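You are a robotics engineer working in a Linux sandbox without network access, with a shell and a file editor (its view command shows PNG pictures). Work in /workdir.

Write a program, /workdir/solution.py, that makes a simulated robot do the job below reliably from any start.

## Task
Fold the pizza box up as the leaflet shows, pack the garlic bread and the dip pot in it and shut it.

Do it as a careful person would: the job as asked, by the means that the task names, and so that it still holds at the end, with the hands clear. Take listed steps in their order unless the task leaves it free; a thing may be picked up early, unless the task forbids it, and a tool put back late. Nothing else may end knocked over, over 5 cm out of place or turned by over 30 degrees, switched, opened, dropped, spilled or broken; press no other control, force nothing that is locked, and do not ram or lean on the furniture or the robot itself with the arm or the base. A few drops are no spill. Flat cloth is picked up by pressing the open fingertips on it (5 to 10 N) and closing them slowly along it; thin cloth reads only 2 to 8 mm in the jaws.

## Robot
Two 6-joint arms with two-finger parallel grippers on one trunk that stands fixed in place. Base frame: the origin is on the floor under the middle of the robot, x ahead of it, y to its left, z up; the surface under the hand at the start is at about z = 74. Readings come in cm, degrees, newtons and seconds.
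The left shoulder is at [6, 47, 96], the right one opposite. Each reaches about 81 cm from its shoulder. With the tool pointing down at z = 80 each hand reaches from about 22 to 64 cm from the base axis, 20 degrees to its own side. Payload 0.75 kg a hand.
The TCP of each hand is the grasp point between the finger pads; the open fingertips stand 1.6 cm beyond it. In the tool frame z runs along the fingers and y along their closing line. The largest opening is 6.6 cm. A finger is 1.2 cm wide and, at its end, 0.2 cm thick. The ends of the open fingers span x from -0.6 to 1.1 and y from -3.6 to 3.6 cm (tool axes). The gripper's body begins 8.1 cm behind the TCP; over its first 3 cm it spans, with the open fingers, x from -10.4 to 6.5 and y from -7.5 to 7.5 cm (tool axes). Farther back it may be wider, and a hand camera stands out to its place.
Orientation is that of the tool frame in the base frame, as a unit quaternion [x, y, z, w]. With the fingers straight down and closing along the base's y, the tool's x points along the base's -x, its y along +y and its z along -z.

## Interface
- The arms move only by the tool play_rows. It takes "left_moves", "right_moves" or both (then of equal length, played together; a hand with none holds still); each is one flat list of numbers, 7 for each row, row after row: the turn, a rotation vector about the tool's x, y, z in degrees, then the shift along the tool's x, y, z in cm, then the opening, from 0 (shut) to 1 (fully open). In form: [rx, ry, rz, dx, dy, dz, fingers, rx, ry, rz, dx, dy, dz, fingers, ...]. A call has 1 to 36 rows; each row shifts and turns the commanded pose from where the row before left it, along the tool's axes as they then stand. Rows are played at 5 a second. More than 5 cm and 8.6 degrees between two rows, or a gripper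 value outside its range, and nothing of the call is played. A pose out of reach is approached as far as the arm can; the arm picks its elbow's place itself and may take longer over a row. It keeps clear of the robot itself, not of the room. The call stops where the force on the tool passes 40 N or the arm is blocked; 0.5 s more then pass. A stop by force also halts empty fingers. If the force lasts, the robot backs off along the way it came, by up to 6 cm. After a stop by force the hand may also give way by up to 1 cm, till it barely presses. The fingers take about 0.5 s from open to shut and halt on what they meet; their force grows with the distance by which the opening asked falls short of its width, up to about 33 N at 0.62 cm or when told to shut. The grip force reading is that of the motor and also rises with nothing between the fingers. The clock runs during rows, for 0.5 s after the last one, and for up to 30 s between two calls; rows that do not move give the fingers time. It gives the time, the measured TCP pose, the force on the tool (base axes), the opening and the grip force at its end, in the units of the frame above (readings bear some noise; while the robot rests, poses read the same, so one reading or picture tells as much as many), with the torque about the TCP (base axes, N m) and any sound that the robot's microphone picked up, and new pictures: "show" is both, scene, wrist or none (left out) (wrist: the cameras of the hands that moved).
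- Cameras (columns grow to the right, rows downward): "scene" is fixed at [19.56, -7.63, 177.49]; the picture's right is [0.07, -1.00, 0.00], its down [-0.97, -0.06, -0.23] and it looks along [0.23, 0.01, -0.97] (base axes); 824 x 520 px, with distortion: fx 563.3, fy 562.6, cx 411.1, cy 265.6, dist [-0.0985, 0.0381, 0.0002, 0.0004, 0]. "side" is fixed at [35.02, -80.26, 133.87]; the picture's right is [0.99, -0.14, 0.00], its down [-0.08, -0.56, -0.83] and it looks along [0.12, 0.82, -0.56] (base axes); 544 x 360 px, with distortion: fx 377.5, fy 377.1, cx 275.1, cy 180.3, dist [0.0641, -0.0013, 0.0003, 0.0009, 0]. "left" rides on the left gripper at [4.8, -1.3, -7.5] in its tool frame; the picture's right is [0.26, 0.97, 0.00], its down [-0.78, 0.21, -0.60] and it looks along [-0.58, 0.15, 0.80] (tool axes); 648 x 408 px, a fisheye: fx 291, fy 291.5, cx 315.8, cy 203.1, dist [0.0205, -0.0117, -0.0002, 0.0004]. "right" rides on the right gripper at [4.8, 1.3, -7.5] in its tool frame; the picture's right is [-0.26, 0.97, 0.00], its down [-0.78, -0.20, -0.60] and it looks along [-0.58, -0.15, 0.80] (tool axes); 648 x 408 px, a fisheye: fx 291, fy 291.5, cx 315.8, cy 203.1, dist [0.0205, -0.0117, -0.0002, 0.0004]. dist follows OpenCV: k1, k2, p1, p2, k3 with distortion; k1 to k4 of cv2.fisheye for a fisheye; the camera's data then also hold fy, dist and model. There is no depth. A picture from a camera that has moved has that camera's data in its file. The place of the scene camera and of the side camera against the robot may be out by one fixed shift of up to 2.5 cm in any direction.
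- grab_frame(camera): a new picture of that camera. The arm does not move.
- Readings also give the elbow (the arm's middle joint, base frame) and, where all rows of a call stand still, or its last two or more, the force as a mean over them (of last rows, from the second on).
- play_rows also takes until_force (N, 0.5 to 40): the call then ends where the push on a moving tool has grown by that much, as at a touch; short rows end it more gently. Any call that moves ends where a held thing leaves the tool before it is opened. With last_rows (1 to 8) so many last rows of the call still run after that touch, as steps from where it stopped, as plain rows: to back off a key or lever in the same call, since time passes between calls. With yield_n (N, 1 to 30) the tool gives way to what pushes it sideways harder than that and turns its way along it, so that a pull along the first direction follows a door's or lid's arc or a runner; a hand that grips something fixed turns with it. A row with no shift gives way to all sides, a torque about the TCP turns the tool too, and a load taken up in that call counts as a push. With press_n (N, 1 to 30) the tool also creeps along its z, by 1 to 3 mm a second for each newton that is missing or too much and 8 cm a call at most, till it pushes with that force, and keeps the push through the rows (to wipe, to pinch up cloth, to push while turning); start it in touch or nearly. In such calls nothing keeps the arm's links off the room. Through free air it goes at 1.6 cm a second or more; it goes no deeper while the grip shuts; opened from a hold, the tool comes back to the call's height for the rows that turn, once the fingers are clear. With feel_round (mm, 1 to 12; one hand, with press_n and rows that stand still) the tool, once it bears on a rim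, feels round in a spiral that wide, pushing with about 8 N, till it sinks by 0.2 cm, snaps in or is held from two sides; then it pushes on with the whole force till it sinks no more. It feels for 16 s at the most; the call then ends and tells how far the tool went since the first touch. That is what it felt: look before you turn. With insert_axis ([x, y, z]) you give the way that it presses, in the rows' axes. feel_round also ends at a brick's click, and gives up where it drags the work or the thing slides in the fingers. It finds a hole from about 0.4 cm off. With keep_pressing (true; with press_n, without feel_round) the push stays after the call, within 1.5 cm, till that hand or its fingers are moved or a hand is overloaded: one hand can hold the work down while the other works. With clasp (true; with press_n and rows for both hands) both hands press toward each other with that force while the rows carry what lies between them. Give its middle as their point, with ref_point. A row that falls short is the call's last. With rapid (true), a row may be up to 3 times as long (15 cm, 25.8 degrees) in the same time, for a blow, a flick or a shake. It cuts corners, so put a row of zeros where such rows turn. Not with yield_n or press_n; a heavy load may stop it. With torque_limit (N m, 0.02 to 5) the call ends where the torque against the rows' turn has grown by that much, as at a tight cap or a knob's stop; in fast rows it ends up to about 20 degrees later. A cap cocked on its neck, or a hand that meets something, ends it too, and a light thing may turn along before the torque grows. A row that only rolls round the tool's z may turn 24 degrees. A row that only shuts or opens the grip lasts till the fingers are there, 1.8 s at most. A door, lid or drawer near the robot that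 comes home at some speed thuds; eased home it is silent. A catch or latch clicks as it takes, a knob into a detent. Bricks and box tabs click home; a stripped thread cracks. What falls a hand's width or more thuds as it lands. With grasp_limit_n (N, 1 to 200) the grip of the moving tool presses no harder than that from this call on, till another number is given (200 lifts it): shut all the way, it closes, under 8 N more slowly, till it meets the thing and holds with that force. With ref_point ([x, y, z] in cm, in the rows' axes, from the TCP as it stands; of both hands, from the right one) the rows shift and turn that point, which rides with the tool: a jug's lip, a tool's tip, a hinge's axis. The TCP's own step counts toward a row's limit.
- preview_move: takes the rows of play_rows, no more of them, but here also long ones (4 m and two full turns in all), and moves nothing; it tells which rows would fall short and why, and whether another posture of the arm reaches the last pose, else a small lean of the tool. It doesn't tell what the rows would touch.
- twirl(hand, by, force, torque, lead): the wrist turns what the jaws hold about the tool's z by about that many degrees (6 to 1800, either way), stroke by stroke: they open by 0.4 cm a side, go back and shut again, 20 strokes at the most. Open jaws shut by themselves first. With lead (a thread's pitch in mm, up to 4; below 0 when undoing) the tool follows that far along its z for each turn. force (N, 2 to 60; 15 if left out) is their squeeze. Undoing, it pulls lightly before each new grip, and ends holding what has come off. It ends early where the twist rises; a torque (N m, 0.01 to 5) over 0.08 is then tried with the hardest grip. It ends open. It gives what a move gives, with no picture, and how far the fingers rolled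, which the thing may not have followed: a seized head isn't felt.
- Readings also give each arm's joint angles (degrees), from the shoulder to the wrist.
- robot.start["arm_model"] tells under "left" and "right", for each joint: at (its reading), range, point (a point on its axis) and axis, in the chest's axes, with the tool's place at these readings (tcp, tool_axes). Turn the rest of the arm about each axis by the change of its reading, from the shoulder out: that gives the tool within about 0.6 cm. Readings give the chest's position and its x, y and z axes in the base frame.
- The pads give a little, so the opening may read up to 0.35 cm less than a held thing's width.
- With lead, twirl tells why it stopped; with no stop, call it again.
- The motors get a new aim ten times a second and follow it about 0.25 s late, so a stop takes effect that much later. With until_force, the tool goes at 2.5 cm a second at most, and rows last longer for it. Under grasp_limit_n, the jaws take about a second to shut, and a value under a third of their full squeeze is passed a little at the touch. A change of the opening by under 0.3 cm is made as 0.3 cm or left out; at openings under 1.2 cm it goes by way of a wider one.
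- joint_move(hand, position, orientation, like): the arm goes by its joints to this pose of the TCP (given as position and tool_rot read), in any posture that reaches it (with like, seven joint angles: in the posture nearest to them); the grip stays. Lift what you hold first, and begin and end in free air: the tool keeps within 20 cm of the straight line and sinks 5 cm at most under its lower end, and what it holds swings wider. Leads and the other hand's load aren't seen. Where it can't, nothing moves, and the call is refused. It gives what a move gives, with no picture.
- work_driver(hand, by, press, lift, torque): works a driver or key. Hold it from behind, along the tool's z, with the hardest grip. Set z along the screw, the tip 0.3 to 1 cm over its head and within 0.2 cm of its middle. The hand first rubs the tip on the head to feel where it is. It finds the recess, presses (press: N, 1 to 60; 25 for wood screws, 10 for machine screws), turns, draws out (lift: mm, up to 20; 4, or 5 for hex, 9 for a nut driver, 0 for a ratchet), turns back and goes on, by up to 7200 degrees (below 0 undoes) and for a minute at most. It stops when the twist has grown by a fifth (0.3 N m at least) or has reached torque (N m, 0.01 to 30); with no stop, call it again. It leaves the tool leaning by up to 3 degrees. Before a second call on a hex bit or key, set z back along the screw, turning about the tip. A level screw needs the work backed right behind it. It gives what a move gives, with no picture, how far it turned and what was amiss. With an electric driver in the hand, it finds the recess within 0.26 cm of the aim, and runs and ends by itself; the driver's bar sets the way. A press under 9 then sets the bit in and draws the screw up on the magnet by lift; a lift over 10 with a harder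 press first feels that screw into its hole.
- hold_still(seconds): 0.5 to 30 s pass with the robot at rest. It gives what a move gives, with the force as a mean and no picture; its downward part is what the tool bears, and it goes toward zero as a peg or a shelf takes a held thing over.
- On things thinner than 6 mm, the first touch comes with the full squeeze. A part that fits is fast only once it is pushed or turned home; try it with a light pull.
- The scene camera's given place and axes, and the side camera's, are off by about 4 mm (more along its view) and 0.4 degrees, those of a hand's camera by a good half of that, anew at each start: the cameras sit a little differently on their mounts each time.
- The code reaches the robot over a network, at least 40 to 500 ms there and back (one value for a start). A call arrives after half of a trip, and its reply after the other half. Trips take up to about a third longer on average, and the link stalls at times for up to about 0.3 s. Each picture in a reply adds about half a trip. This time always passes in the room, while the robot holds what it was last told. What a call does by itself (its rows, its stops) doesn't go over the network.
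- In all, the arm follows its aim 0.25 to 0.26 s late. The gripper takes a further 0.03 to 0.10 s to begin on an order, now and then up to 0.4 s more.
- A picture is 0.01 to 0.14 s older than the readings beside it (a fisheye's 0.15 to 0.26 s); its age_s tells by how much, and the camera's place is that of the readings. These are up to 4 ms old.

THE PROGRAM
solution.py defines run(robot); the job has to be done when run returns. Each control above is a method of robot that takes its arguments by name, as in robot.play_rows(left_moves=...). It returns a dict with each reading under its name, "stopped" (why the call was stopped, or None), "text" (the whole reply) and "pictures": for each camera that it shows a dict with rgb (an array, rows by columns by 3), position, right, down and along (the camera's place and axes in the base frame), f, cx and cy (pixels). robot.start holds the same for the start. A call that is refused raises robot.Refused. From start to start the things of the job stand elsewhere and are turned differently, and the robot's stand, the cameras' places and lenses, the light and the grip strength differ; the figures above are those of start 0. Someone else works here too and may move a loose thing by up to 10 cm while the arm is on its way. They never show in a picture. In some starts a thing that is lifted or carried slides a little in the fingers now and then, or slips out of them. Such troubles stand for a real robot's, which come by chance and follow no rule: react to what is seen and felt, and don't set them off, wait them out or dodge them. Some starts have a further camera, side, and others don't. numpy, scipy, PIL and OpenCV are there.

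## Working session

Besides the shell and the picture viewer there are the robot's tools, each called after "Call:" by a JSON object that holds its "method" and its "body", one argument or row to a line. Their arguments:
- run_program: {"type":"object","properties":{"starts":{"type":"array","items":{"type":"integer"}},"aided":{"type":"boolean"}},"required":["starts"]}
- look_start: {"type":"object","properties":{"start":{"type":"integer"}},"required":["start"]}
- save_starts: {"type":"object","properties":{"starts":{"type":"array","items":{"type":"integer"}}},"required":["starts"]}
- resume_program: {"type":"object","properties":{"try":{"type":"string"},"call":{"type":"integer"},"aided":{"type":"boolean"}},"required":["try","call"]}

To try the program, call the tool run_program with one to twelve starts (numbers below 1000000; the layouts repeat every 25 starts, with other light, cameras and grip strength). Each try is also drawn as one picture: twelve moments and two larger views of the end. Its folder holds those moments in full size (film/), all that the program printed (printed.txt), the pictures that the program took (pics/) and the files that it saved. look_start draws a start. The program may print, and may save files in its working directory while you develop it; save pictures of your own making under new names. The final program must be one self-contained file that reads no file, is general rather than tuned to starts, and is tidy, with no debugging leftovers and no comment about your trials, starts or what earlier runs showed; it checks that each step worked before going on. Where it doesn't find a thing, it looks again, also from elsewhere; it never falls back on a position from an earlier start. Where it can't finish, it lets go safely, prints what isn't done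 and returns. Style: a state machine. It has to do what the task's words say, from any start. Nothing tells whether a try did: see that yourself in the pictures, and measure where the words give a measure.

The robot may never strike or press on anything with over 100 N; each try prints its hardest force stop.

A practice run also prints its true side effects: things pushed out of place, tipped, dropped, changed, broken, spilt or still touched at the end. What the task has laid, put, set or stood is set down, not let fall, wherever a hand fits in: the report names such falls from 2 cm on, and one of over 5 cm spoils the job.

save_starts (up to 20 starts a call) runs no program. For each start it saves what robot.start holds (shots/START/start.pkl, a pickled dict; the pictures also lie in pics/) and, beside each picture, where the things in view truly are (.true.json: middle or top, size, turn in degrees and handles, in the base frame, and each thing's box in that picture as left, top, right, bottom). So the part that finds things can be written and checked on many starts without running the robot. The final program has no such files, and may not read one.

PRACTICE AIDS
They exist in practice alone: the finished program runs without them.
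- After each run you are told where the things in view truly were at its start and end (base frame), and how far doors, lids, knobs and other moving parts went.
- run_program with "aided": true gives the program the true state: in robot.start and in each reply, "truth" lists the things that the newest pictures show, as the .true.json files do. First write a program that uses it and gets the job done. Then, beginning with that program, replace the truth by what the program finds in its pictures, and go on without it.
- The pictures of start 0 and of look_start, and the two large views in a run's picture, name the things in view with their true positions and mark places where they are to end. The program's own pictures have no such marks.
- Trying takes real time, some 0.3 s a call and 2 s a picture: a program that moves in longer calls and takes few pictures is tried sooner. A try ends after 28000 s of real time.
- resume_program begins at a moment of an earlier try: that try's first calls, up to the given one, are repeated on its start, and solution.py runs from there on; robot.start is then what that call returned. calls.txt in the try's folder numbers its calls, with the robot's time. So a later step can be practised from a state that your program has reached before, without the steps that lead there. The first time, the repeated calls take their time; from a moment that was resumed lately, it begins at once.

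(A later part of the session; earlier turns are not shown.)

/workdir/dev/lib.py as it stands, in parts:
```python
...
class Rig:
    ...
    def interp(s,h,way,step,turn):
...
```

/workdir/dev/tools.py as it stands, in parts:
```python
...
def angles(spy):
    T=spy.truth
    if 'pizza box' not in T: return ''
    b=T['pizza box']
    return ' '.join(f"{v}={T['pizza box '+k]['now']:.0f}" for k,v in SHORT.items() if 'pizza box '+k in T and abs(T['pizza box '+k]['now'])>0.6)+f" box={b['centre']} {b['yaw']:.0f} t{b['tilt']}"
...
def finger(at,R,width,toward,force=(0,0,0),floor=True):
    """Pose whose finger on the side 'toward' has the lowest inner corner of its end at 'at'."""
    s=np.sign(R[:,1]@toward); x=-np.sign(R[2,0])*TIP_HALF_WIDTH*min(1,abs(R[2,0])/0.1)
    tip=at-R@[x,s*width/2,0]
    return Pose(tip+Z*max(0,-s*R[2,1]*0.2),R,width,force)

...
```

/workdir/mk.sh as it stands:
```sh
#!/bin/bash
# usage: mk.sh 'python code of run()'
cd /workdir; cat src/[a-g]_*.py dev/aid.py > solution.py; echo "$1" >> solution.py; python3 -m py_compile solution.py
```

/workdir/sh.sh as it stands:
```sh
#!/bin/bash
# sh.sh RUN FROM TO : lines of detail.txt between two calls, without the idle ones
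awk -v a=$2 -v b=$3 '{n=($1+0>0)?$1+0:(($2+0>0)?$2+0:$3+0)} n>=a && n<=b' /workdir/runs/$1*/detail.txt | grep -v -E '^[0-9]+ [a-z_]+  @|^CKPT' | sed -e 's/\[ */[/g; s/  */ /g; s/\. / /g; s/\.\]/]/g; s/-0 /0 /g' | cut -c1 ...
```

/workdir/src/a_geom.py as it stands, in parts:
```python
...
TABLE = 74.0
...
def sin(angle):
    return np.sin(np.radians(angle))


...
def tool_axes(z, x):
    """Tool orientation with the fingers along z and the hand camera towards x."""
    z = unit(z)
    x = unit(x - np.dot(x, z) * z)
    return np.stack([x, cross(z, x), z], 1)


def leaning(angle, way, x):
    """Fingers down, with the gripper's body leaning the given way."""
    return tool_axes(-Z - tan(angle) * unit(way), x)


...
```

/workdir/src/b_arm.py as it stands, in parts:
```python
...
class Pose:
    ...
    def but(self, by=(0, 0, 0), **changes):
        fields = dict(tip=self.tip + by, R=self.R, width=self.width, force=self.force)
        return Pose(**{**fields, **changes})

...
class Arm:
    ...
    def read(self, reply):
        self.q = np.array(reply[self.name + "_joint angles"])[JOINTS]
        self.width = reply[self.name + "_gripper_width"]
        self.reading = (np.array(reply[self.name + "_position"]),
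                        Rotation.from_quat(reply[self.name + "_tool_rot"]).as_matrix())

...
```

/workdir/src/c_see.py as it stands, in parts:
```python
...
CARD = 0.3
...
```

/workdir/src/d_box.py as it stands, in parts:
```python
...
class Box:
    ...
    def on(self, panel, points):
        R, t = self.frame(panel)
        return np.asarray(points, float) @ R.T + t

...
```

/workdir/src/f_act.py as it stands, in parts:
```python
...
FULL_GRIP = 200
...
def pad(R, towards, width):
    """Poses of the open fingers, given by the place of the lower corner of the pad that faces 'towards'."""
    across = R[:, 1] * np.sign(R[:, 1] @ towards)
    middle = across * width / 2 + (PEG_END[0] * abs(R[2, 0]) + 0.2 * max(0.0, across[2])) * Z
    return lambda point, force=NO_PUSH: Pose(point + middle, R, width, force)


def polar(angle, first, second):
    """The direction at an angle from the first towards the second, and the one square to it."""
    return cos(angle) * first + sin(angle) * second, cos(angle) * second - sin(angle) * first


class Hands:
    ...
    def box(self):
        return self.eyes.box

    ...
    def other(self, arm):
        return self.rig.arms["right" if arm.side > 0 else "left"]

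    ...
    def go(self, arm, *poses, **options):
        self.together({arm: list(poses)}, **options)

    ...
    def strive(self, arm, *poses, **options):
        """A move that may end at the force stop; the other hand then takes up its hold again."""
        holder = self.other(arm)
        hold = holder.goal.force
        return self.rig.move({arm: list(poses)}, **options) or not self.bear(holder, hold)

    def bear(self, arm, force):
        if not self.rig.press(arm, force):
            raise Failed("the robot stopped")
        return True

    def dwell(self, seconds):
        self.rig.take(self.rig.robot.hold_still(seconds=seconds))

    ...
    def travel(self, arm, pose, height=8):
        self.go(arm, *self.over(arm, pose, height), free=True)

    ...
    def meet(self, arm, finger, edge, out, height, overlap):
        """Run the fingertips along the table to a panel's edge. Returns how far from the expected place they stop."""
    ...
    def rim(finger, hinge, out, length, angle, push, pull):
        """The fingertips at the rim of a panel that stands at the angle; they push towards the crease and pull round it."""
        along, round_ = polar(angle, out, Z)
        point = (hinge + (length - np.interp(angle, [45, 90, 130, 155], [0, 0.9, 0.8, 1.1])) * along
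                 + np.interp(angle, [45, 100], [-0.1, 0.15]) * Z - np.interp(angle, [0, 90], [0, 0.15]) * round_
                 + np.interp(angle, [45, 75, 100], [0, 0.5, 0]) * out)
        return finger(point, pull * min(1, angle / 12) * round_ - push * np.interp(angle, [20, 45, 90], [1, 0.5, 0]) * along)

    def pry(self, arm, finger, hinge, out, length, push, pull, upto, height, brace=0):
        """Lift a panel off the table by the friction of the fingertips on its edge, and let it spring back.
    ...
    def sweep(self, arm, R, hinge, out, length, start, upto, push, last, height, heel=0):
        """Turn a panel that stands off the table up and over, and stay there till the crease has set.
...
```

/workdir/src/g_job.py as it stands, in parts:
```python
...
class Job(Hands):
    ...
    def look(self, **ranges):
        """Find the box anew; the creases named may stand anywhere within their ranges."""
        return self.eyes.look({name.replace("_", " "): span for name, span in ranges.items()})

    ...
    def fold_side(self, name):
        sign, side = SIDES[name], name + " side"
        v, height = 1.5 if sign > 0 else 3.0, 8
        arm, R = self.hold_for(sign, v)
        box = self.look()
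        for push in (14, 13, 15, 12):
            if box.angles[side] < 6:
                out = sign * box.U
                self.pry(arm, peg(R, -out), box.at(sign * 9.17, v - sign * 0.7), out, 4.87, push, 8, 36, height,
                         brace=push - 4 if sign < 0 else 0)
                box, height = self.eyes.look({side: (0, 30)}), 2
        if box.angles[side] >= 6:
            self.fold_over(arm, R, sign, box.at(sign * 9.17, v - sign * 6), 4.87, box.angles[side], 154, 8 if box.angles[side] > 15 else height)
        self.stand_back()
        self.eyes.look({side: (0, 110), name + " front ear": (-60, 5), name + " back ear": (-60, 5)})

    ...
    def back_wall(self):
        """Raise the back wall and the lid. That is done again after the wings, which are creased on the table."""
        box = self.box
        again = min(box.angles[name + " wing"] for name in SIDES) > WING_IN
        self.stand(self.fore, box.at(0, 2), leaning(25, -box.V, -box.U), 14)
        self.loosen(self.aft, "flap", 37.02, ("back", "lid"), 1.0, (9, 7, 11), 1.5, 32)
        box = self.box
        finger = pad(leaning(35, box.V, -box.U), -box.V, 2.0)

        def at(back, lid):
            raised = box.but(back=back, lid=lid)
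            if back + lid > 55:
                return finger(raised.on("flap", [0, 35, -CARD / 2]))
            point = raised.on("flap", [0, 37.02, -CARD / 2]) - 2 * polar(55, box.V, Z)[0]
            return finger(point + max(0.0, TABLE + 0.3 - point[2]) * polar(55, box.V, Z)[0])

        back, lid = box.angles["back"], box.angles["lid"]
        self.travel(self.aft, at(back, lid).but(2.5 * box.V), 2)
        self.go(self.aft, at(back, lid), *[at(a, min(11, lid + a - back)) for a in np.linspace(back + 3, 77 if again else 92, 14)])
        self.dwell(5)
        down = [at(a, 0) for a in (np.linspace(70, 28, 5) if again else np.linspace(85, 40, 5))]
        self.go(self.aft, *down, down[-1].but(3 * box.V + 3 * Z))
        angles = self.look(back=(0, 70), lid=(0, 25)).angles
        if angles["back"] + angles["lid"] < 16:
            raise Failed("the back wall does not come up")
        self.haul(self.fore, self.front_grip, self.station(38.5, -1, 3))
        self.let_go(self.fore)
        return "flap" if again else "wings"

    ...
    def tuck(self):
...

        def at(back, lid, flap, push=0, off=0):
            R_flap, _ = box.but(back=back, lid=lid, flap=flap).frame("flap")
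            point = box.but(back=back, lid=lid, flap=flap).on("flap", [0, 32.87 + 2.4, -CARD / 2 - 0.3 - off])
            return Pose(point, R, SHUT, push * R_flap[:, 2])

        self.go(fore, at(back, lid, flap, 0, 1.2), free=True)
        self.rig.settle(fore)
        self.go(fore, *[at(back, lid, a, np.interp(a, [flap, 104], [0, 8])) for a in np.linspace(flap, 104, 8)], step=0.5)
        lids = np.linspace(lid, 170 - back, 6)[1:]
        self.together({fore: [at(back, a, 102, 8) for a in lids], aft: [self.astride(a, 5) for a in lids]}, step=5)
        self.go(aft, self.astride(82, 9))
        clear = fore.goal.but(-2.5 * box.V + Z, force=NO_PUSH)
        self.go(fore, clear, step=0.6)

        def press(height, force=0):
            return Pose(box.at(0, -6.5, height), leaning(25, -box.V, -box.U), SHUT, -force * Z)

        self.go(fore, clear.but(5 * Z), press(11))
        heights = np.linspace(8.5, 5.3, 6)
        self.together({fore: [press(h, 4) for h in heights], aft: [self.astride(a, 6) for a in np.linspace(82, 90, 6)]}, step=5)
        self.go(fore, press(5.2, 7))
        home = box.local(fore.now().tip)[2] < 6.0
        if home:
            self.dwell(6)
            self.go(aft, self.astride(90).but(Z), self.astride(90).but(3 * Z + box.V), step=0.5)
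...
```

```bash
cd /workdir && cat runs/105_start0/printed.txt; ./sh.sh 105_start1 318 352; echo; cat vis.py; cat o12.py
```

```text
position 42 41,-9,-10 40,-9,-16 40,-8,-16 | 
sides 49 p3 p12 S p0 p0 p0 p0 p0 S | ns=88 nfe=-23 nbe=-19 fs=92 ffe=-39 fbe=-39
ears 102 F F F F | nfe=85 nbe=88 ffe=84 fbe=81
hook 146 p1 p4 p8 S | front=10 top=71
front_wall 178  | front=89 top=85 inner=94 ffe=90
back_wall 211 p1 p4 | back=27 lid=11 fbe=88
wings 228 F F | back=0 lid=3 nw=50 fw=50
crease_wings 252 S S | top=92 inner=88 nw=101 fw=102
back_wall 280  | back=21
flap 291 F | flap=56
pack 298  | 
shut 320  | back=88 lid=94 flap=85
318 carry l[-0.1 -0.5 -0.1] F12 d48p42 w4.9 @38.5,-1.8,2
319 carry l[-0.1 -0.5 -0.1] F10 d48p42 w4.8 @38.5,-1.8,2
321 carry l[0.2 0.1 0 ] F7 d53p50 w4.7 @38.5,-1.8,2
322 carry l[0.1 0.1 -0.5] F8 d54p60 w5.9 @38.5,-1.8,2
325 lower_lid r[0.1 -0.1 0.1] F12 d39p44 @38.5,-1.8,2
327 lower_lid l[0 0 0] F11 d32p53 back=16 @38.5,-1.8,2
329 lower_lid l[0.2 0 0.1] F14 d43p32 inner=86 back=90 lid=64 nbe=90 fbe=90 @38.5,-2.0,2
331 tuck l[0.2 0.1 0.1] F15 d43p32 lid=66 @38.5,-2.0,2
336 tuck r[0 0.3 0.2] F21 d41p40 back=85 lid=75 flap=86 @38.6,-1.8,2
337 tuck r[-0.3 1 0.8] F7 d41p38 l[0.1 0.4 -0.7] F15 d44p32 back=90 lid=86 flap=45 @38.5,-1.6,2
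338 tuck l[0.1 0.4 -0.7] F20 d44p31 flap=36 @38.5,-1.6,2
339 tuck r[0.2 0 0.2] F16 d40p39 @38.5,-1.6,2
340 tuck r[-0.1 -0.1 0.1] F18 d45p46 flap=34 @38.6,-1.7,2
341 tuck r[-0.1 0.1 0.3] F12 d45p40 l[0.3 0.3 -0.1] F27 d44p31 lid=89 flap=-2 @38.6,-1.8,2
342 tuck r[-0.2 0.1 0.2] F17 d45p39 top=94 inner=85 flap=-8 @38.6,-1.8,2
343 dwelt flap=-18 @38.6,-1.8,2
344 tuck l[0.1 0.1 -0.3] F18 d43p34 flap=-19 @38.6,-1.8,2
345 tuck r[0.1 0 0.3] F9 d45p44 back=86 lid=81 flap=0 @38.6,-1.8,2
346 stand_back back=50 lid=54 flap=4 nbe=88 @38.6,-2.2,1
348 recover l[0 0 0.2] F13 d25p39 r[0.2 -0.2 0.3] F14 d26p27 @38.6,-2.2,1
349 recover l[-0.3 -0.3 0.1] F11 d26p53 r[0.1 -0.2 0.1] F10 d27p40 @38.6,-2.2,1
351 lower_lid fbe=87 @38.6,-2.2,1
352 lower_lid r[-0.2 0.2 -0.1] F15 d38p44 @38.6,-2.2,1

"""exec me: sources + loaders for logged looks"""
import pickle,glob,sys,time
for f in sorted(glob.glob('/workdir/src/[a-e]_*.py')): exec(compile(open(f).read(),f,'exec'))
import common
from common import sheet,label,gam
np.set_printoptions(precision=1,suppress=True,linewidth=200)
class Run:
    def __init__(s,name):
        s.dir=glob.glob(f'/workdir/runs/{name}*')[0]; s.looks=[]
        with open(s.dir+'/looks.pkl','rb') as f:
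            while True:
                try: s.looks.append(pickle.load(f))
                except EOFError: break
        files=sorted((f for f in glob.glob(s.dir+'/pics/*.png') if '/000_' not in f),key=lambda f:int(f.split('/')[-1].split('_')[0])); ns=[x[0] for L in s.looks for x in L['shots']]; s.file=dict(zip(ns,files))
        S=common.start(0); s.arms={n:Arm(n,S) for n in HANDS}
        ck=glob.glob(s.dir+'/ck_*.pkl')
        class U(pickle.Unpickler):
            def persistent_load(u,i): return (lambda n:object.__new__(globals().get(n) or type(n,(),{}))) if i=='make' else None
        job=U(open(ck[0],'rb')).load()[2]
        for n in HANDS: s.arms[n].kin=job.rig.arms[n].kin
    def view(s,shot):
        n,cam,p,arms=shot; p=dict(p,rgb=cv2.imread(s.file[n])[...,::-1].copy())
        assert cam in s.file[n].split('/')[-1]
        for k,(q,w) in arms.items(): s.arms[k].q,s.arms[k].width=q,w
        return View(cam,p,s.arms.get(cam))
    def views(s,L):
        for k in HANDS: s.arms[k].offset=L['errors'][k][6:]
        return [s.view(x) for x in L['shots']]
    def at(s,n): return min(s.looks,key=lambda L:abs(L['n']-n))
def draw(view,cam,box,scale=1,colour=(0,255,255)):
    im=cv2.resize(gam(view.rgb,.8),None,fx=scale,fy=scale,interpolation=cv2.INTER_CUBIC)
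    for n in PANELS:
        c=box.corners(n)
        for a,b in zip(c,np.roll(c,-1,0)):
            for p in cam.project(a+np.linspace(0,1,max(2,int(np.linalg.norm(b-a)*1.5)))[:,None]*(b-a)):
                if abs(p).max()<2000: cv2.circle(im,tuple(np.round((p+.5)*scale-.5).astype(int)),1,colour,-1)
    return im
exec(open('vis.py').read())
r=Run(sys.argv[1]); ims=[]
for n in sys.argv[2].split(','):
    L=r.at(int(n)); box=Box(*L['true'])
    for v in r.views(L):
        if v.name=='side' and len(sys.argv)<4: continue
        cam=v.camera(L['errors'][v.name]); im=draw(v,cam,box)
        if v.name=='scene':
            c=cam.project(box.at(0,8)).astype(int); im=np.pad(im,((200,200),(200,200),(0,0)))[c[1]+200-136:c[1]+200+136,c[0]+200-216:c[0]+200+216]; im=cv2.resize(im,None,fx=1.5,fy=1.5,interpolation=cv2.INTER_CUBIC)
        ims.append(label(im,f"{L['n']} {v.name} {L['where']}"))
sheet(ims,3)
```

```bash
cd /workdir && ./sh.sh 105_start0 320 352; echo; ./sh.sh 100_start8 300 400 | grep -E 'lower_lid|tuck|dwelt|stand_back' | tail -22; echo;  ./sh.sh 100_start4 300 420 | grep -E 'lower_lid|tuck|dwelt|stand_back' | tail -22; cat runs/105_start1/printed.txt
```

```text
322 lower_lid r[-0.3 0.1 0.1] F11 d41p46 @39.7,-1.3,4
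324 lower_lid l[-0.4 -0.1 0 ] F12 d31p53 back=19 @39.7,-1.2,4
325 lower_lid l[0.1 -0.2 0.6] F14 d43p32 back=90 lid=63 nbe=90 fbe=90 @39.7,-1.2,3
327 tuck l[0.1 -0.2 0.4] F16 d43p32 lid=67 @39.7,-1.3,3
332 tuck r[-0.2 0.3 0 ] F20 d43p42 back=89 lid=69 flap=112 @39.8,-1.3,3
333 tuck r[-0.4 0.7 0.5] F7 d43p39 l[0.1 0.2 0 ] F17 d44p32 back=87 lid=83 flap=105 @39.7,-1.0,3
334 tuck l[0.1 0.2 0.1] F23 d44p32 @39.7,-1.0,3
335 tuck r[-0.2 0.2 -0.2] F18 d41p41 lid=94 flap=86 @39.5,-0.8,3
336 tuck r[-0.1 -0.2 0 ] F18 d47p47 @39.5,-0.8,3
337 tuck r[-0.2 -0.1 -0.5] F9 d46p41 l[-0.1 0.1 -0.2] F14 d44p32 back=88 @39.6,-1.0,3
338 tuck r[-0.2 -0.1 -0.5] F12 d46p40 @39.6,-1.0,3
340 tuck l[0.2 0 0.4] F17 d44p34 @39.6,-1.0,3
341 tuck r[-0.1 0.2 0 ] F9 d47p45 @39.6,-1.0,3

300 tuck r[0.2 0.1 -0.2] F23 d44p30 @38.5,2.0,179
302 tuck r[0.4 -0.2 0.1] F17 d44p32 @38.5,2.0,179

363 tuck l[0.5 0.1 0 ] F17 d43p29 lid=72 @37.7,-1.6,3
368 tuck r[0.1 -0.1 -0.1] F19 d44p42 lid=67 flap=102 @37.8,-1.9,3
369 tuck r[0 0.3 0 ] F7 d44p41 l[0.6 0 0.5] F17 d43p29 back=87 lid=76 flap=105 @37.8,-2.0,3
370 tuck r[-0.1 0.1 -0.2] F5 d44p41 l[0.6 -0.1 0.8] F24 d43p29 @37.8,-2.0,3
371 tuck r[0 0 -0.3] F6 d44p41 l[0.6 -0.1 0.8] F29 d43p28 lid=81 flap=102 @37.8,-2.0,3
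372 tuck r[0 0 -0.3] F6 d44p41 l[0.6 0 0.7] F31 d43p28 lid=84 flap=99 @37.8,-1.8,3
373 tuck r[0 0 0] F15 d44p41 back=88 lid=94 flap=86 @37.7,-1.5,3
position 41 40,-7,-11 40,-8,-17 | 
sides 46 p2 p12 S p0 p0 S | ns=88 nfe=-22 nbe=-21 fs=92 ffe=-38 fbe=-38
ears 79 F F F F | nfe=85 nbe=87 ffe=84 fbe=83
hook 123 p0 p1 p3 p9 S | front=10 top=68
front_wall 160  | front=90 top=82 inner=97 ffe=90
back_wall 200 ! ! p1 ! p1 p4 | back=36
wings 224 F F | back=0 nw=49 fw=45
crease_wings 244 S S S | top=92 inner=88 nw=99 fw=102
back_wall 284  | back=20
flap 295 F | back=14 flap=59
pack 303  | 
shut 323  | back=50 lid=54 flap=4 fbe=89
shut: the lid does not stay shut
shut 350  | back=66 lid=61 nbe=110 fbe=104
shut: the robot stopped
shut 358  | 
shut: the robot stopped
```

```bash
cd /workdir && grep -n "def pry" -A22 src_old/f_act.py; grep -n "def meet" -A12 src_old/f_act.py; for r in 100_start8 100_start4 105_start2 105_start3; do echo $r; cat runs/$r/printed.txt; done; ./sh.sh 105_start1 198 222
```

```text
87:    def pry(self, arm, finger, hinge, out, length, push=12, pull=8, upto=36, height=8):
88-        """Lift a panel off the table by the friction of the fingertips on its edge, and let it spring back."""
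89-        first = self.meet(arm, finger, hinge, out, length, push, height)
90-        self.go(arm, first, first, *[self.rim(finger, hinge, out, length, a, push, pull * np.interp(a, [20, 36], [1, 0.6]))
91-                                     for a in [*np.linspace(0, upto, 7), upto]])
92-        self.go(arm, finger(hinge + (length + 1.5) * out + (length * sin(upto) + 0.3) * Z), step=1.5)
93-
94-    def sweep(self, arm, finger, hinge, out, length, upto, last=4.5, height=2, push=6, wait=6, start=0):
95-        """Turn a panel that stands off the table up and over, and stay there till the crease has set."""
96-        def at(angle, push, pull):
97-            return self.rim(finger, hinge, out, length, angle, push, pull)
98-
99-        if start < 15:
100-            self.meet(arm, finger, hinge, out, length, 0, height)
101-        else:
102-            self.travel(arm, finger(hinge + (length + 1.2) * out + max(0.5, length * sin(start) - 1.2) * Z), height)
103-        angles = np.linspace(max(3, start - 10), upto, int((upto - start) / 8) + 1)
104-        self.go(arm, at(angles[0] - 2, push / 2, 0), *[at(a, push, np.interp(a, [upto - 14, upto], [4.5, last])) for a in angles])
105-        self.dwell(wait)
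106-        self.go(arm, *[at(a, 0, 0) for a in np.linspace(upto - 10, 0.55 * upto, 5)], at(0.55 * upto, 0, 0).but(2.5 * out + 0.5 * Z), step=1.2)
107-
108-    def relief(self, arm, point, most=25):
109-        """Lean towards the shoulder that keeps the arm from stretching, as a slope."""
66:    def meet(self, arm, finger, hinge, out, length, push, height):
67-        """Run the fingertips along the table to a panel's edge. Returns the pose that pushes on it."""
68-        def at(reach, level, force=NO_PUSH):
69-            return finger(hinge + (length + reach) * out + level * Z, force)
70-
71-        self.travel(arm, at(0.8, 0.6), height)
72-        rows = [at(0.8, 0), at(0.8, -0.1, -2 * Z), at(0.4, -0.1, -Z), at(0, -0.1, -Z)]
73-        if push:
74-            rows += [at(0, -0.1, -Z - 0.35 * push * out), at(0, -0.1, -4 * Z - 0.55 * push * out)]
75-        self.go(arm, *rows, step=0.4)
76-        return at(0, -0.1, -4 * Z - push * out)
77-
78-    @staticmethod
100_start8
position 41 42,9,194 41,9,194 40,8,195 40,8,196 | 
sides 50 p6 p15 S p0 S | ns=88 nfe=-19 nbe=-7 fs=92 ffe=-38 fbe=-38
ears 80 F F F F | nfe=86 nbe=84 fs=86 ffe=82 fbe=86
hook 123 p8 S | front=10 top=70
front_wall 149  | front=90 top=83 inner=96 fs=92 ffe=90
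back_wall 174 p4 | back=33 lid=8
wings 188 F F | back=0 lid=3 nw=46 fw=42
crease_wings 210 S S | top=93 inner=86 nw=102 fw=102
back_wall 238  | back=34
flap 249 F F | back=27 flap=47
pack 262  | 
shut 284  | back=88 lid=94 flap=84
100_start4
position 29 40,-17,7 41,-11,-14 40,-9,-17 | 
sides 36 p2 p13 S ! p0 p0 p0 p0 p0 p0 p0 p0 39,-9,-18 p0 p0 p0 S | ns=88 nfe=-20 nbe=-7 fs=91 ffe=-36 fbe=-36
ears 119 F F F | nfe=86 nbe=86 fbe=138
ears: a pose is out of reach
ears 149 F F | ffe=84 fbe=85
hook 170 p1 p8 S | front=10 top=68
front_wall 201  | front=91 top=76 nfe=98 ffe=96
front_wall: the robot stopped
front_wall 216  | top=83 inner=96 nfe=90 ffe=90
back_wall 237 p3 | back=35
wings 251 F F | back=0 nw=50 fw=42
crease_wings 272 S S | top=91 inner=88 nw=102 fw=102
back_wall 300  | back=37
flap 311 F F | back=29 lid=5 flap=48
pack 324  | 
pack: the robot stopped
pack 346  | 
shut 357  | back=88 lid=94 flap=86
shut: the robot stopped
shut 376  | 
shut: the robot stopped
shut 383  | 
shut: the robot stopped
105_start2
position 40 43,9,192 41,9,193 41,9,195 40,8,197 | 
sides 49 p2 p12 S p0 p0 p0 S | ns=88 nfe=-22 nbe=-17 fs=91 ffe=-37 fbe=-37
ears 87 F F F F | nfe=84 nbe=87 ffe=84 fbe=61
hook 131 p4 p8 S | front=9 top=68
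front_wall 162  | front=90 top=83 inner=96 nfe=90 ffe=90
back_wall 186 ! p0 p1 p3 | lid=10
back_wall: the back wall does not come up
back_wall 206  | 
back_wall: the back wall does not come up
back_wall 216  | 
back_wall: the back wall does not come up
105_start3
position 43 41,-8,-5 41,-9,-14 41,-9,-14 41,-8,-14 40,-9,-15 40,-8,-17 | 
sides 56 p2 p11 S p0 p0 p0 p0 S | ns=88 nfe=-20 nbe=-8 fs=91 ffe=-36 fbe=-36
ears 100 F F F F | nfe=85 nbe=86 ffe=84 fbe=79
hook 143 p2 p7 S | front=10 top=70
front_wall 174  | front=90 top=83 inner=96 ffe=90
back_wall 207 p1 p4 | lid=11
back_wall: the back wall does not come up
back_wall 223  | 
back_wall: the back wall does not come up
back_wall 233  | 
back_wall: the robot stopped
198 work_tabs_home r[0.1 -0.2 0.3] F27 d49p52 w0.8 front=90 @35.1,3.5,-1
199 let_go r[0.1 0.1 0.1] F9 d50p59 w3.0 inner=97 @35.1,3.5,-1
202 stand r[0 0.1 0.2] F19 d53p38 @34.9,4.3,-1
 STOP 205 stopped in row 7 (left hand): the force on the tool passed its limit at 40 N (the readings are from after the 
206 meet l[0 0 0] F7 d30p30 w3.2 r[0 -0.1 -0.1] F12 d52p38 @34.9,4.3,-1
 STOP 207 stopped in row 14 (right hand): the force on the tool passed its limit at 40 N (the readings are from after th
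208 pry l[0 0.1 -0.2] F7 d32p47 w3.2 r[0 -0.1 0 ] F18 d53p39 @34.9,4.2,-2
209 pry l[0.2 0 -0.3] F10 d34p58 w3.2 @34.9,4.2,-2
 STOP 211 stopped in row 7 (left hand): the force on the tool passed its limit at 40 N (the readings are from after the 
212 meet l[0 -0.1 0 ] F4 d31p30 w3.5 r[0 0 -0] F14 d53p39 @34.9,4.2,-2
213 pry l[0.1 -0.2 0.7] F13 d34p59 w3.2 r[0 0 -0] F12 d53p39 @34.9,4.2,-2
215 meet l[0.2 0.4 0.2] F17 d31p30 w3.3 r[0 0 -0] F12 d53p39 @34.9,4.2,-2
216 pry l[0.2 -0.3 0.6] F15 d34p59 w3.2 r[0.1 -0.1 0 ] F16 d53p40 lid=4 @35.0,4.1,-2
218 back_wall l[0 0 -0.3] F15 d45p56 w2.0 back=85 lid=20 flap=2 nbe=89 fbe=89 @35.0,4.1,-2
219 dwelt back=87 lid=18 @35.0,4.1,-2
220 back_wall l[0.1 -0.3 0.5] F9 d34p68 w2.0 back=36 lid=6 nbe=88 fbe=87 @35.0,4.1,-2
222 haul r[0.2 0.2 0.8] F6 d47p43 w0.9 top=84 lid=4 @34.8,4.6,-1
```

```bash
cd /workdir && python3 - <<'E'
import re
p='src/f_act.py'; s=open(p).read()
old=s[s.index('    def pry('):s.index('    def sweep(')]
new='''    def pry(self, arm, finger, hinge, out, length, push, pull, upto, height, feel=False, brace=0):
        """Lift a panel off the table by the friction of the fingertips on its edge, and let it spring back.

        The other hand holds the card down, and braces it against the push where that arm would give way."""
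        holder = self.other(arm)
        hold = holder.goal.force
        off = self.meet(arm, finger, hinge + length * out, out, height, 0.3 * feel)
        hinge = hinge + feel * off
        if brace:
            self.bear(holder, hold + brace * out)
        ramp = ((1, 0.5), (2, 1), (2, 1)) if feel else ((1, 0.35), (4, 0.55), (4, 1), (4, 1))
        pushes = [finger(hinge + length * out - 0.1 * (not feel) * Z, -down * Z - share * push * out) for down, share in ramp]
        lift = [self.rim(finger, hinge, out, length, a, push, pull * np.interp(a, [20, 36], [1, 0.6]))
                for a in [*np.linspace(0, upto, 7), upto]]
        clear = finger(hinge + (length + 1.5) * out + (length * sin(upto) + 0.3) * Z)
        if not self.strive(arm, *pushes, *lift, clear, step=1.5):
            self.go(arm, arm.goal.but(out), clear)
        if brace:
            self.bear(holder, hold)

'''
s=s.replace(old,new); open(p,'w').write(s)
p='src/g_job.py'; s=open(p).read()
s=s.replace('''push, 8, 36, height,
                         brace=''','''push, 8, 36, height,
                         feel=True, brace=''')
old=s[s.index('        finger = pad(leaning(35, box.V, -box.U), -box.V, 2.0)'):s.index('        angles = self.look(back=(0, 70), lid=(0, 25)).angles')]
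new='''
        def at(back, lid, width=2.2):
            up = polar(max(55, back + lid), box.V, Z)[0]
            point = box.but(back=back, lid=lid).on("flap", [0, 37.02, -CARD / 2]) - 2.3 * up
            return pad(tool_axes(-up, -box.U), -box.V, width)(point + max(0.0, TABLE + 0.3 - point[2]) * up)

        # The lid's crease may give before the back wall's, so the flap is drawn taut for the rest of the way.
        back, lid = box.angles["back"], box.angles["lid"]
        self.travel(self.aft, at(back, lid).but(2.5 * box.V), 2)
        self.go(self.aft, *[at(back, a) for a in np.linspace(lid, 55 - back, 9)])
        held = at(back, 55 - back, CARD).but(width=0)
        self.go(self.aft, held, held, held, grasp_limit_n=5)
        peak = 77 if again else 92
        self.go(self.aft, *[at(back + t * (peak - back), (55 - back) * (1 - t) + 8 * t, CARD).but(width=0) for t in np.linspace(0, 1, 9)])
        self.dwell(5)
        down = [at(a, 0) for a in np.linspace(peak - 7, 28 if again else 40, 5)]
        self.go(self.aft, at(peak, 8), at(peak, 8), *down, down[-1].but(3 * box.V + 3 * Z), grasp_limit_n=FULL_GRIP)
'''
s=s.replace(old,new); open(p,'w').write(s)
E
./mk.sh 'def run(robot):
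 global PICS; PICS=False
 j=load(robot,"105_start3","back_wall"); j.stop_at="pack"; j.run("back_wall")'
```

```text
(no output)
```

Call:
{"method": "resume_program", "body": {
  "try": "runs/105_start3",
  "call": 207,
  "aided": true
}}

```text
start 3: the program ran to its end; ended at 761 s after 86 calls; force stops 0; side effects: none; picture: runs/106_start3/film.png
truly, at the start (base frame, cm): pizza box middle [41.4, -5.5, 74.1], turned 18.0 degrees; garlic bread middle [49.4, 32.9, 75.2], turned -74.0 degrees; pizza box inside top [41.3, -5.3, 74.3], turned 18.0 degrees; dip pot middle [39.4, -34.3, 75.1], turned -29.0 degrees; pizza box left front ear middle [34.1, -20.7, 74.1], turned to -0.0 degrees (shut 90.0, open 0.0); pizza box front wall middle [45.1, -17.0, 74.1], turned to -0.0 degrees (shut 90.0, open 0.0); pizza box wall top middle [45.9, -19.7, 74.1], turned to -0.0 degrees (shut 90.0, open 0.0); pizza box inner wall middle [46.8, -22.3, 74.1], turned to 0.0 degrees (shut 90.0, open 0.0); pizza box left side middle [30.3, -9.0, 74.1], turned to 0.0 degrees (shut 90.0, open 0.0); pizza box back wall middle [37.7, 6.1, 74.1], turned to -0.0 degrees (shut 90.0, open 0.0); pizza box lid middle [34.1, 17.1, 74.1], turned to 0.0 degrees (shut 90.0, open 0.0); pizza box left lid wing middle [23.9, 14.2, 74.1], turned to 0.0 degrees (shut 90.0, open 0.0); pizza box left back ear middle [26.6, 2.5, 74.1], turned to 0.0 degrees (shut 90.0, open 0.0); pizza box right front ear middle [56.2, -13.6, 74.1], turned to -0.0 degrees (shut 90.0, open 0.0); pizza box right lid wing middle [44.1, 20.7, 74.1], turned to 0.0 degrees (shut 90.0, open 0.0); pizza box right back ear middle [48.7, 9.6, 74.1], turned to 0.0 degrees (shut 90.0, open 0.0)
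truly, at the end (base frame, cm): pizza box middle [39.1, -1.6, 74.1], turned 4.0 degrees; garlic bread middle [57.1, 49.3, 75.2], turned 0.0 degrees; pizza box inside top [39.1, -1.4, 74.3], turned 4.0 degrees; dip pot middle [57.2, -49.1, 75.1], turned -60.0 degrees; pizza box lid flap middle [37.2, 28.5, 87.1], turned to 56.6 degrees (shut 90.0, open 0.0); pizza box left lid wing middle [29.5, 19.3, 82.3], turned to 101.6 degrees (shut 90.0, open 0.0); pizza box lid middle [37.7, 20.5, 80.5], turned to 10.0 degrees (shut 90.0, open 0.0); pizza box left front ear middle [33.5, -11.3, 76.6], turned to 89.6 degrees (shut 90.0, open 0.0); pizza box wall top middle [39.7, -10.9, 79.1], turned to 90.3 degrees (shut 90.0, open 0.0); pizza box front wall middle [39.8, -11.3, 76.6], turned to 89.4 degrees (shut 90.0, open 0.0); pizza box inner wall middle [39.7, -10.6, 76.6], turned to 88.8 degrees (shut 90.0, open 0.0); pizza box right lid wing middle [46.1, 20.4, 82.3], turned to 101.7 degrees (shut 90.0, open 0.0); pizza box right front ear middle [46.0, -10.5, 76.6], turned to 89.6 degrees (shut 90.0, open 0.0); pizza box left side middle [30.0, -2.2, 76.6], turned to 89.2 degrees (shut 90.0, open 0.0); pizza box back wall middle [38.4, 10.3, 75.0], turned to 20.3 degrees (shut 90.0, open 0.0); pizza box left back ear middle [32.1, 7.5, 76.6], turned to 85.4 degrees (shut 90.0, open 0.0)
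truly, parts that move: pizza box left front ear turns from 90 (shut) to 0 (open) degrees: -0 at the start, -41.2 to 146 on the way, 89.6 at the end; pizza box front wall turns from 90 (shut) to 0 (open) degrees: -0 at the start, -0.1 to 90.7 on the way, 89.4 at the end; pizza box wall top turns from 90 (shut) to 0 (open) degrees: -0 at the start, -1.4 to 121.4 on the way, 90.3 at the end; pizza box inner wall turns from 90 (shut) to 0 (open) degrees: 0 at the start, -1.1 to 108.1 on the way, 88.8 at the end; pizza box left side turns from 90 (shut) to 0 (open) degrees: 0 at the start, 0 to 149.8 on the way, 89.2 at the end; pizza box back wall turns from 90 (shut) to 0 (open) degrees: -0 at the start, -0.3 to 79.1 on the way, 20.3 at the end; pizza box lid turns from 90 (shut) to 0 (open) degrees: 0 at the start, 0 to 40.1 on the way, 10 at the end; pizza box left lid wing turns from 90 (shut) to 0 (open) degrees: 0 at the start, 0 to 172 on the way, 101.6 at the end
back_wall 207 p3 | back=29 lid=16 fbe=87
wings 223 F F | back=-0 lid=4 nw=52 fw=46
crease_wings 245 S S | top=89 inner=90 nw=102 fw=102
back_wall 273  | back=24
flap 286 F | lid=10 flap=57
```

```bash
cd /workdir && python3 - <<'E'
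p='src/g_job.py'; s=open(p).read()
s=s.replace('[0, 32.87 + 2.4, -CARD / 2 - 0.3 - off]','[0, 32.87 + 2.8, -CARD / 2 - 0.3 - off]')
s=s.replace('np.interp(a, [flap, 104], [0, 8])) for a in np.linspace(flap, 104, 8)]','np.interp(a, [flap, 107], [0, 8])) for a in np.linspace(flap, 107, 8)]')
s=s.replace('''        self.go(fore, clear, step=0.6)

''','''        self.go(fore, clear, step=0.6)
        if self.look(back=(78, 95), lid=(70, 97), flap=(20, 105)).angles["flap"] < 72:
            return False

''')
open(p,'w').write(s)
E
./mk.sh 'def run(robot):
 fresh(robot).run()'; python3 dry.py 2,5,6 2>&1 | tail -8; df -h /workdir | tail -1; du -sh runs
```

```text
   haul:198<fold_ear:110<h:38 r d35-35 p15-15 r139..139 dq0 gap35.0 xmin19 zmin78
   haul:199<fold_ear:110<h:38 r d35-36 p15-20 r123..139 dq5 gap34.8 xmin19 zmin78
   fork:220<h:38<fold_ear:119 r d41-48 p45-54 r-3..165 dq6 gap1.2 xmin23 zmin79
   fork:220<h:38<fold_ear:119 l d48-56 p44-69 r-81..96 dq7 gap3.0 xmin33 zmin79
   back_wall:276 l d33-57 p55-104 r-14..54 dq16 gap9.6 xmin99 zmin92
   back_wall:279 l d32-58 p57-105 r-18..54 dq19 gap8.0 xmin99 zmin91
   carry:402<h:38<pack:413 l d48-56 p45-69 r-69..-3 dq6 gap12.1 xmin28 zmin79
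   stand_back:100<pack:414 l d27-56 p43-79 r-69..-31 dq16 gap8.4 xmin99 zmin88
/dev/vda        252G  2.6G   79G   4% /
977M	runs
```

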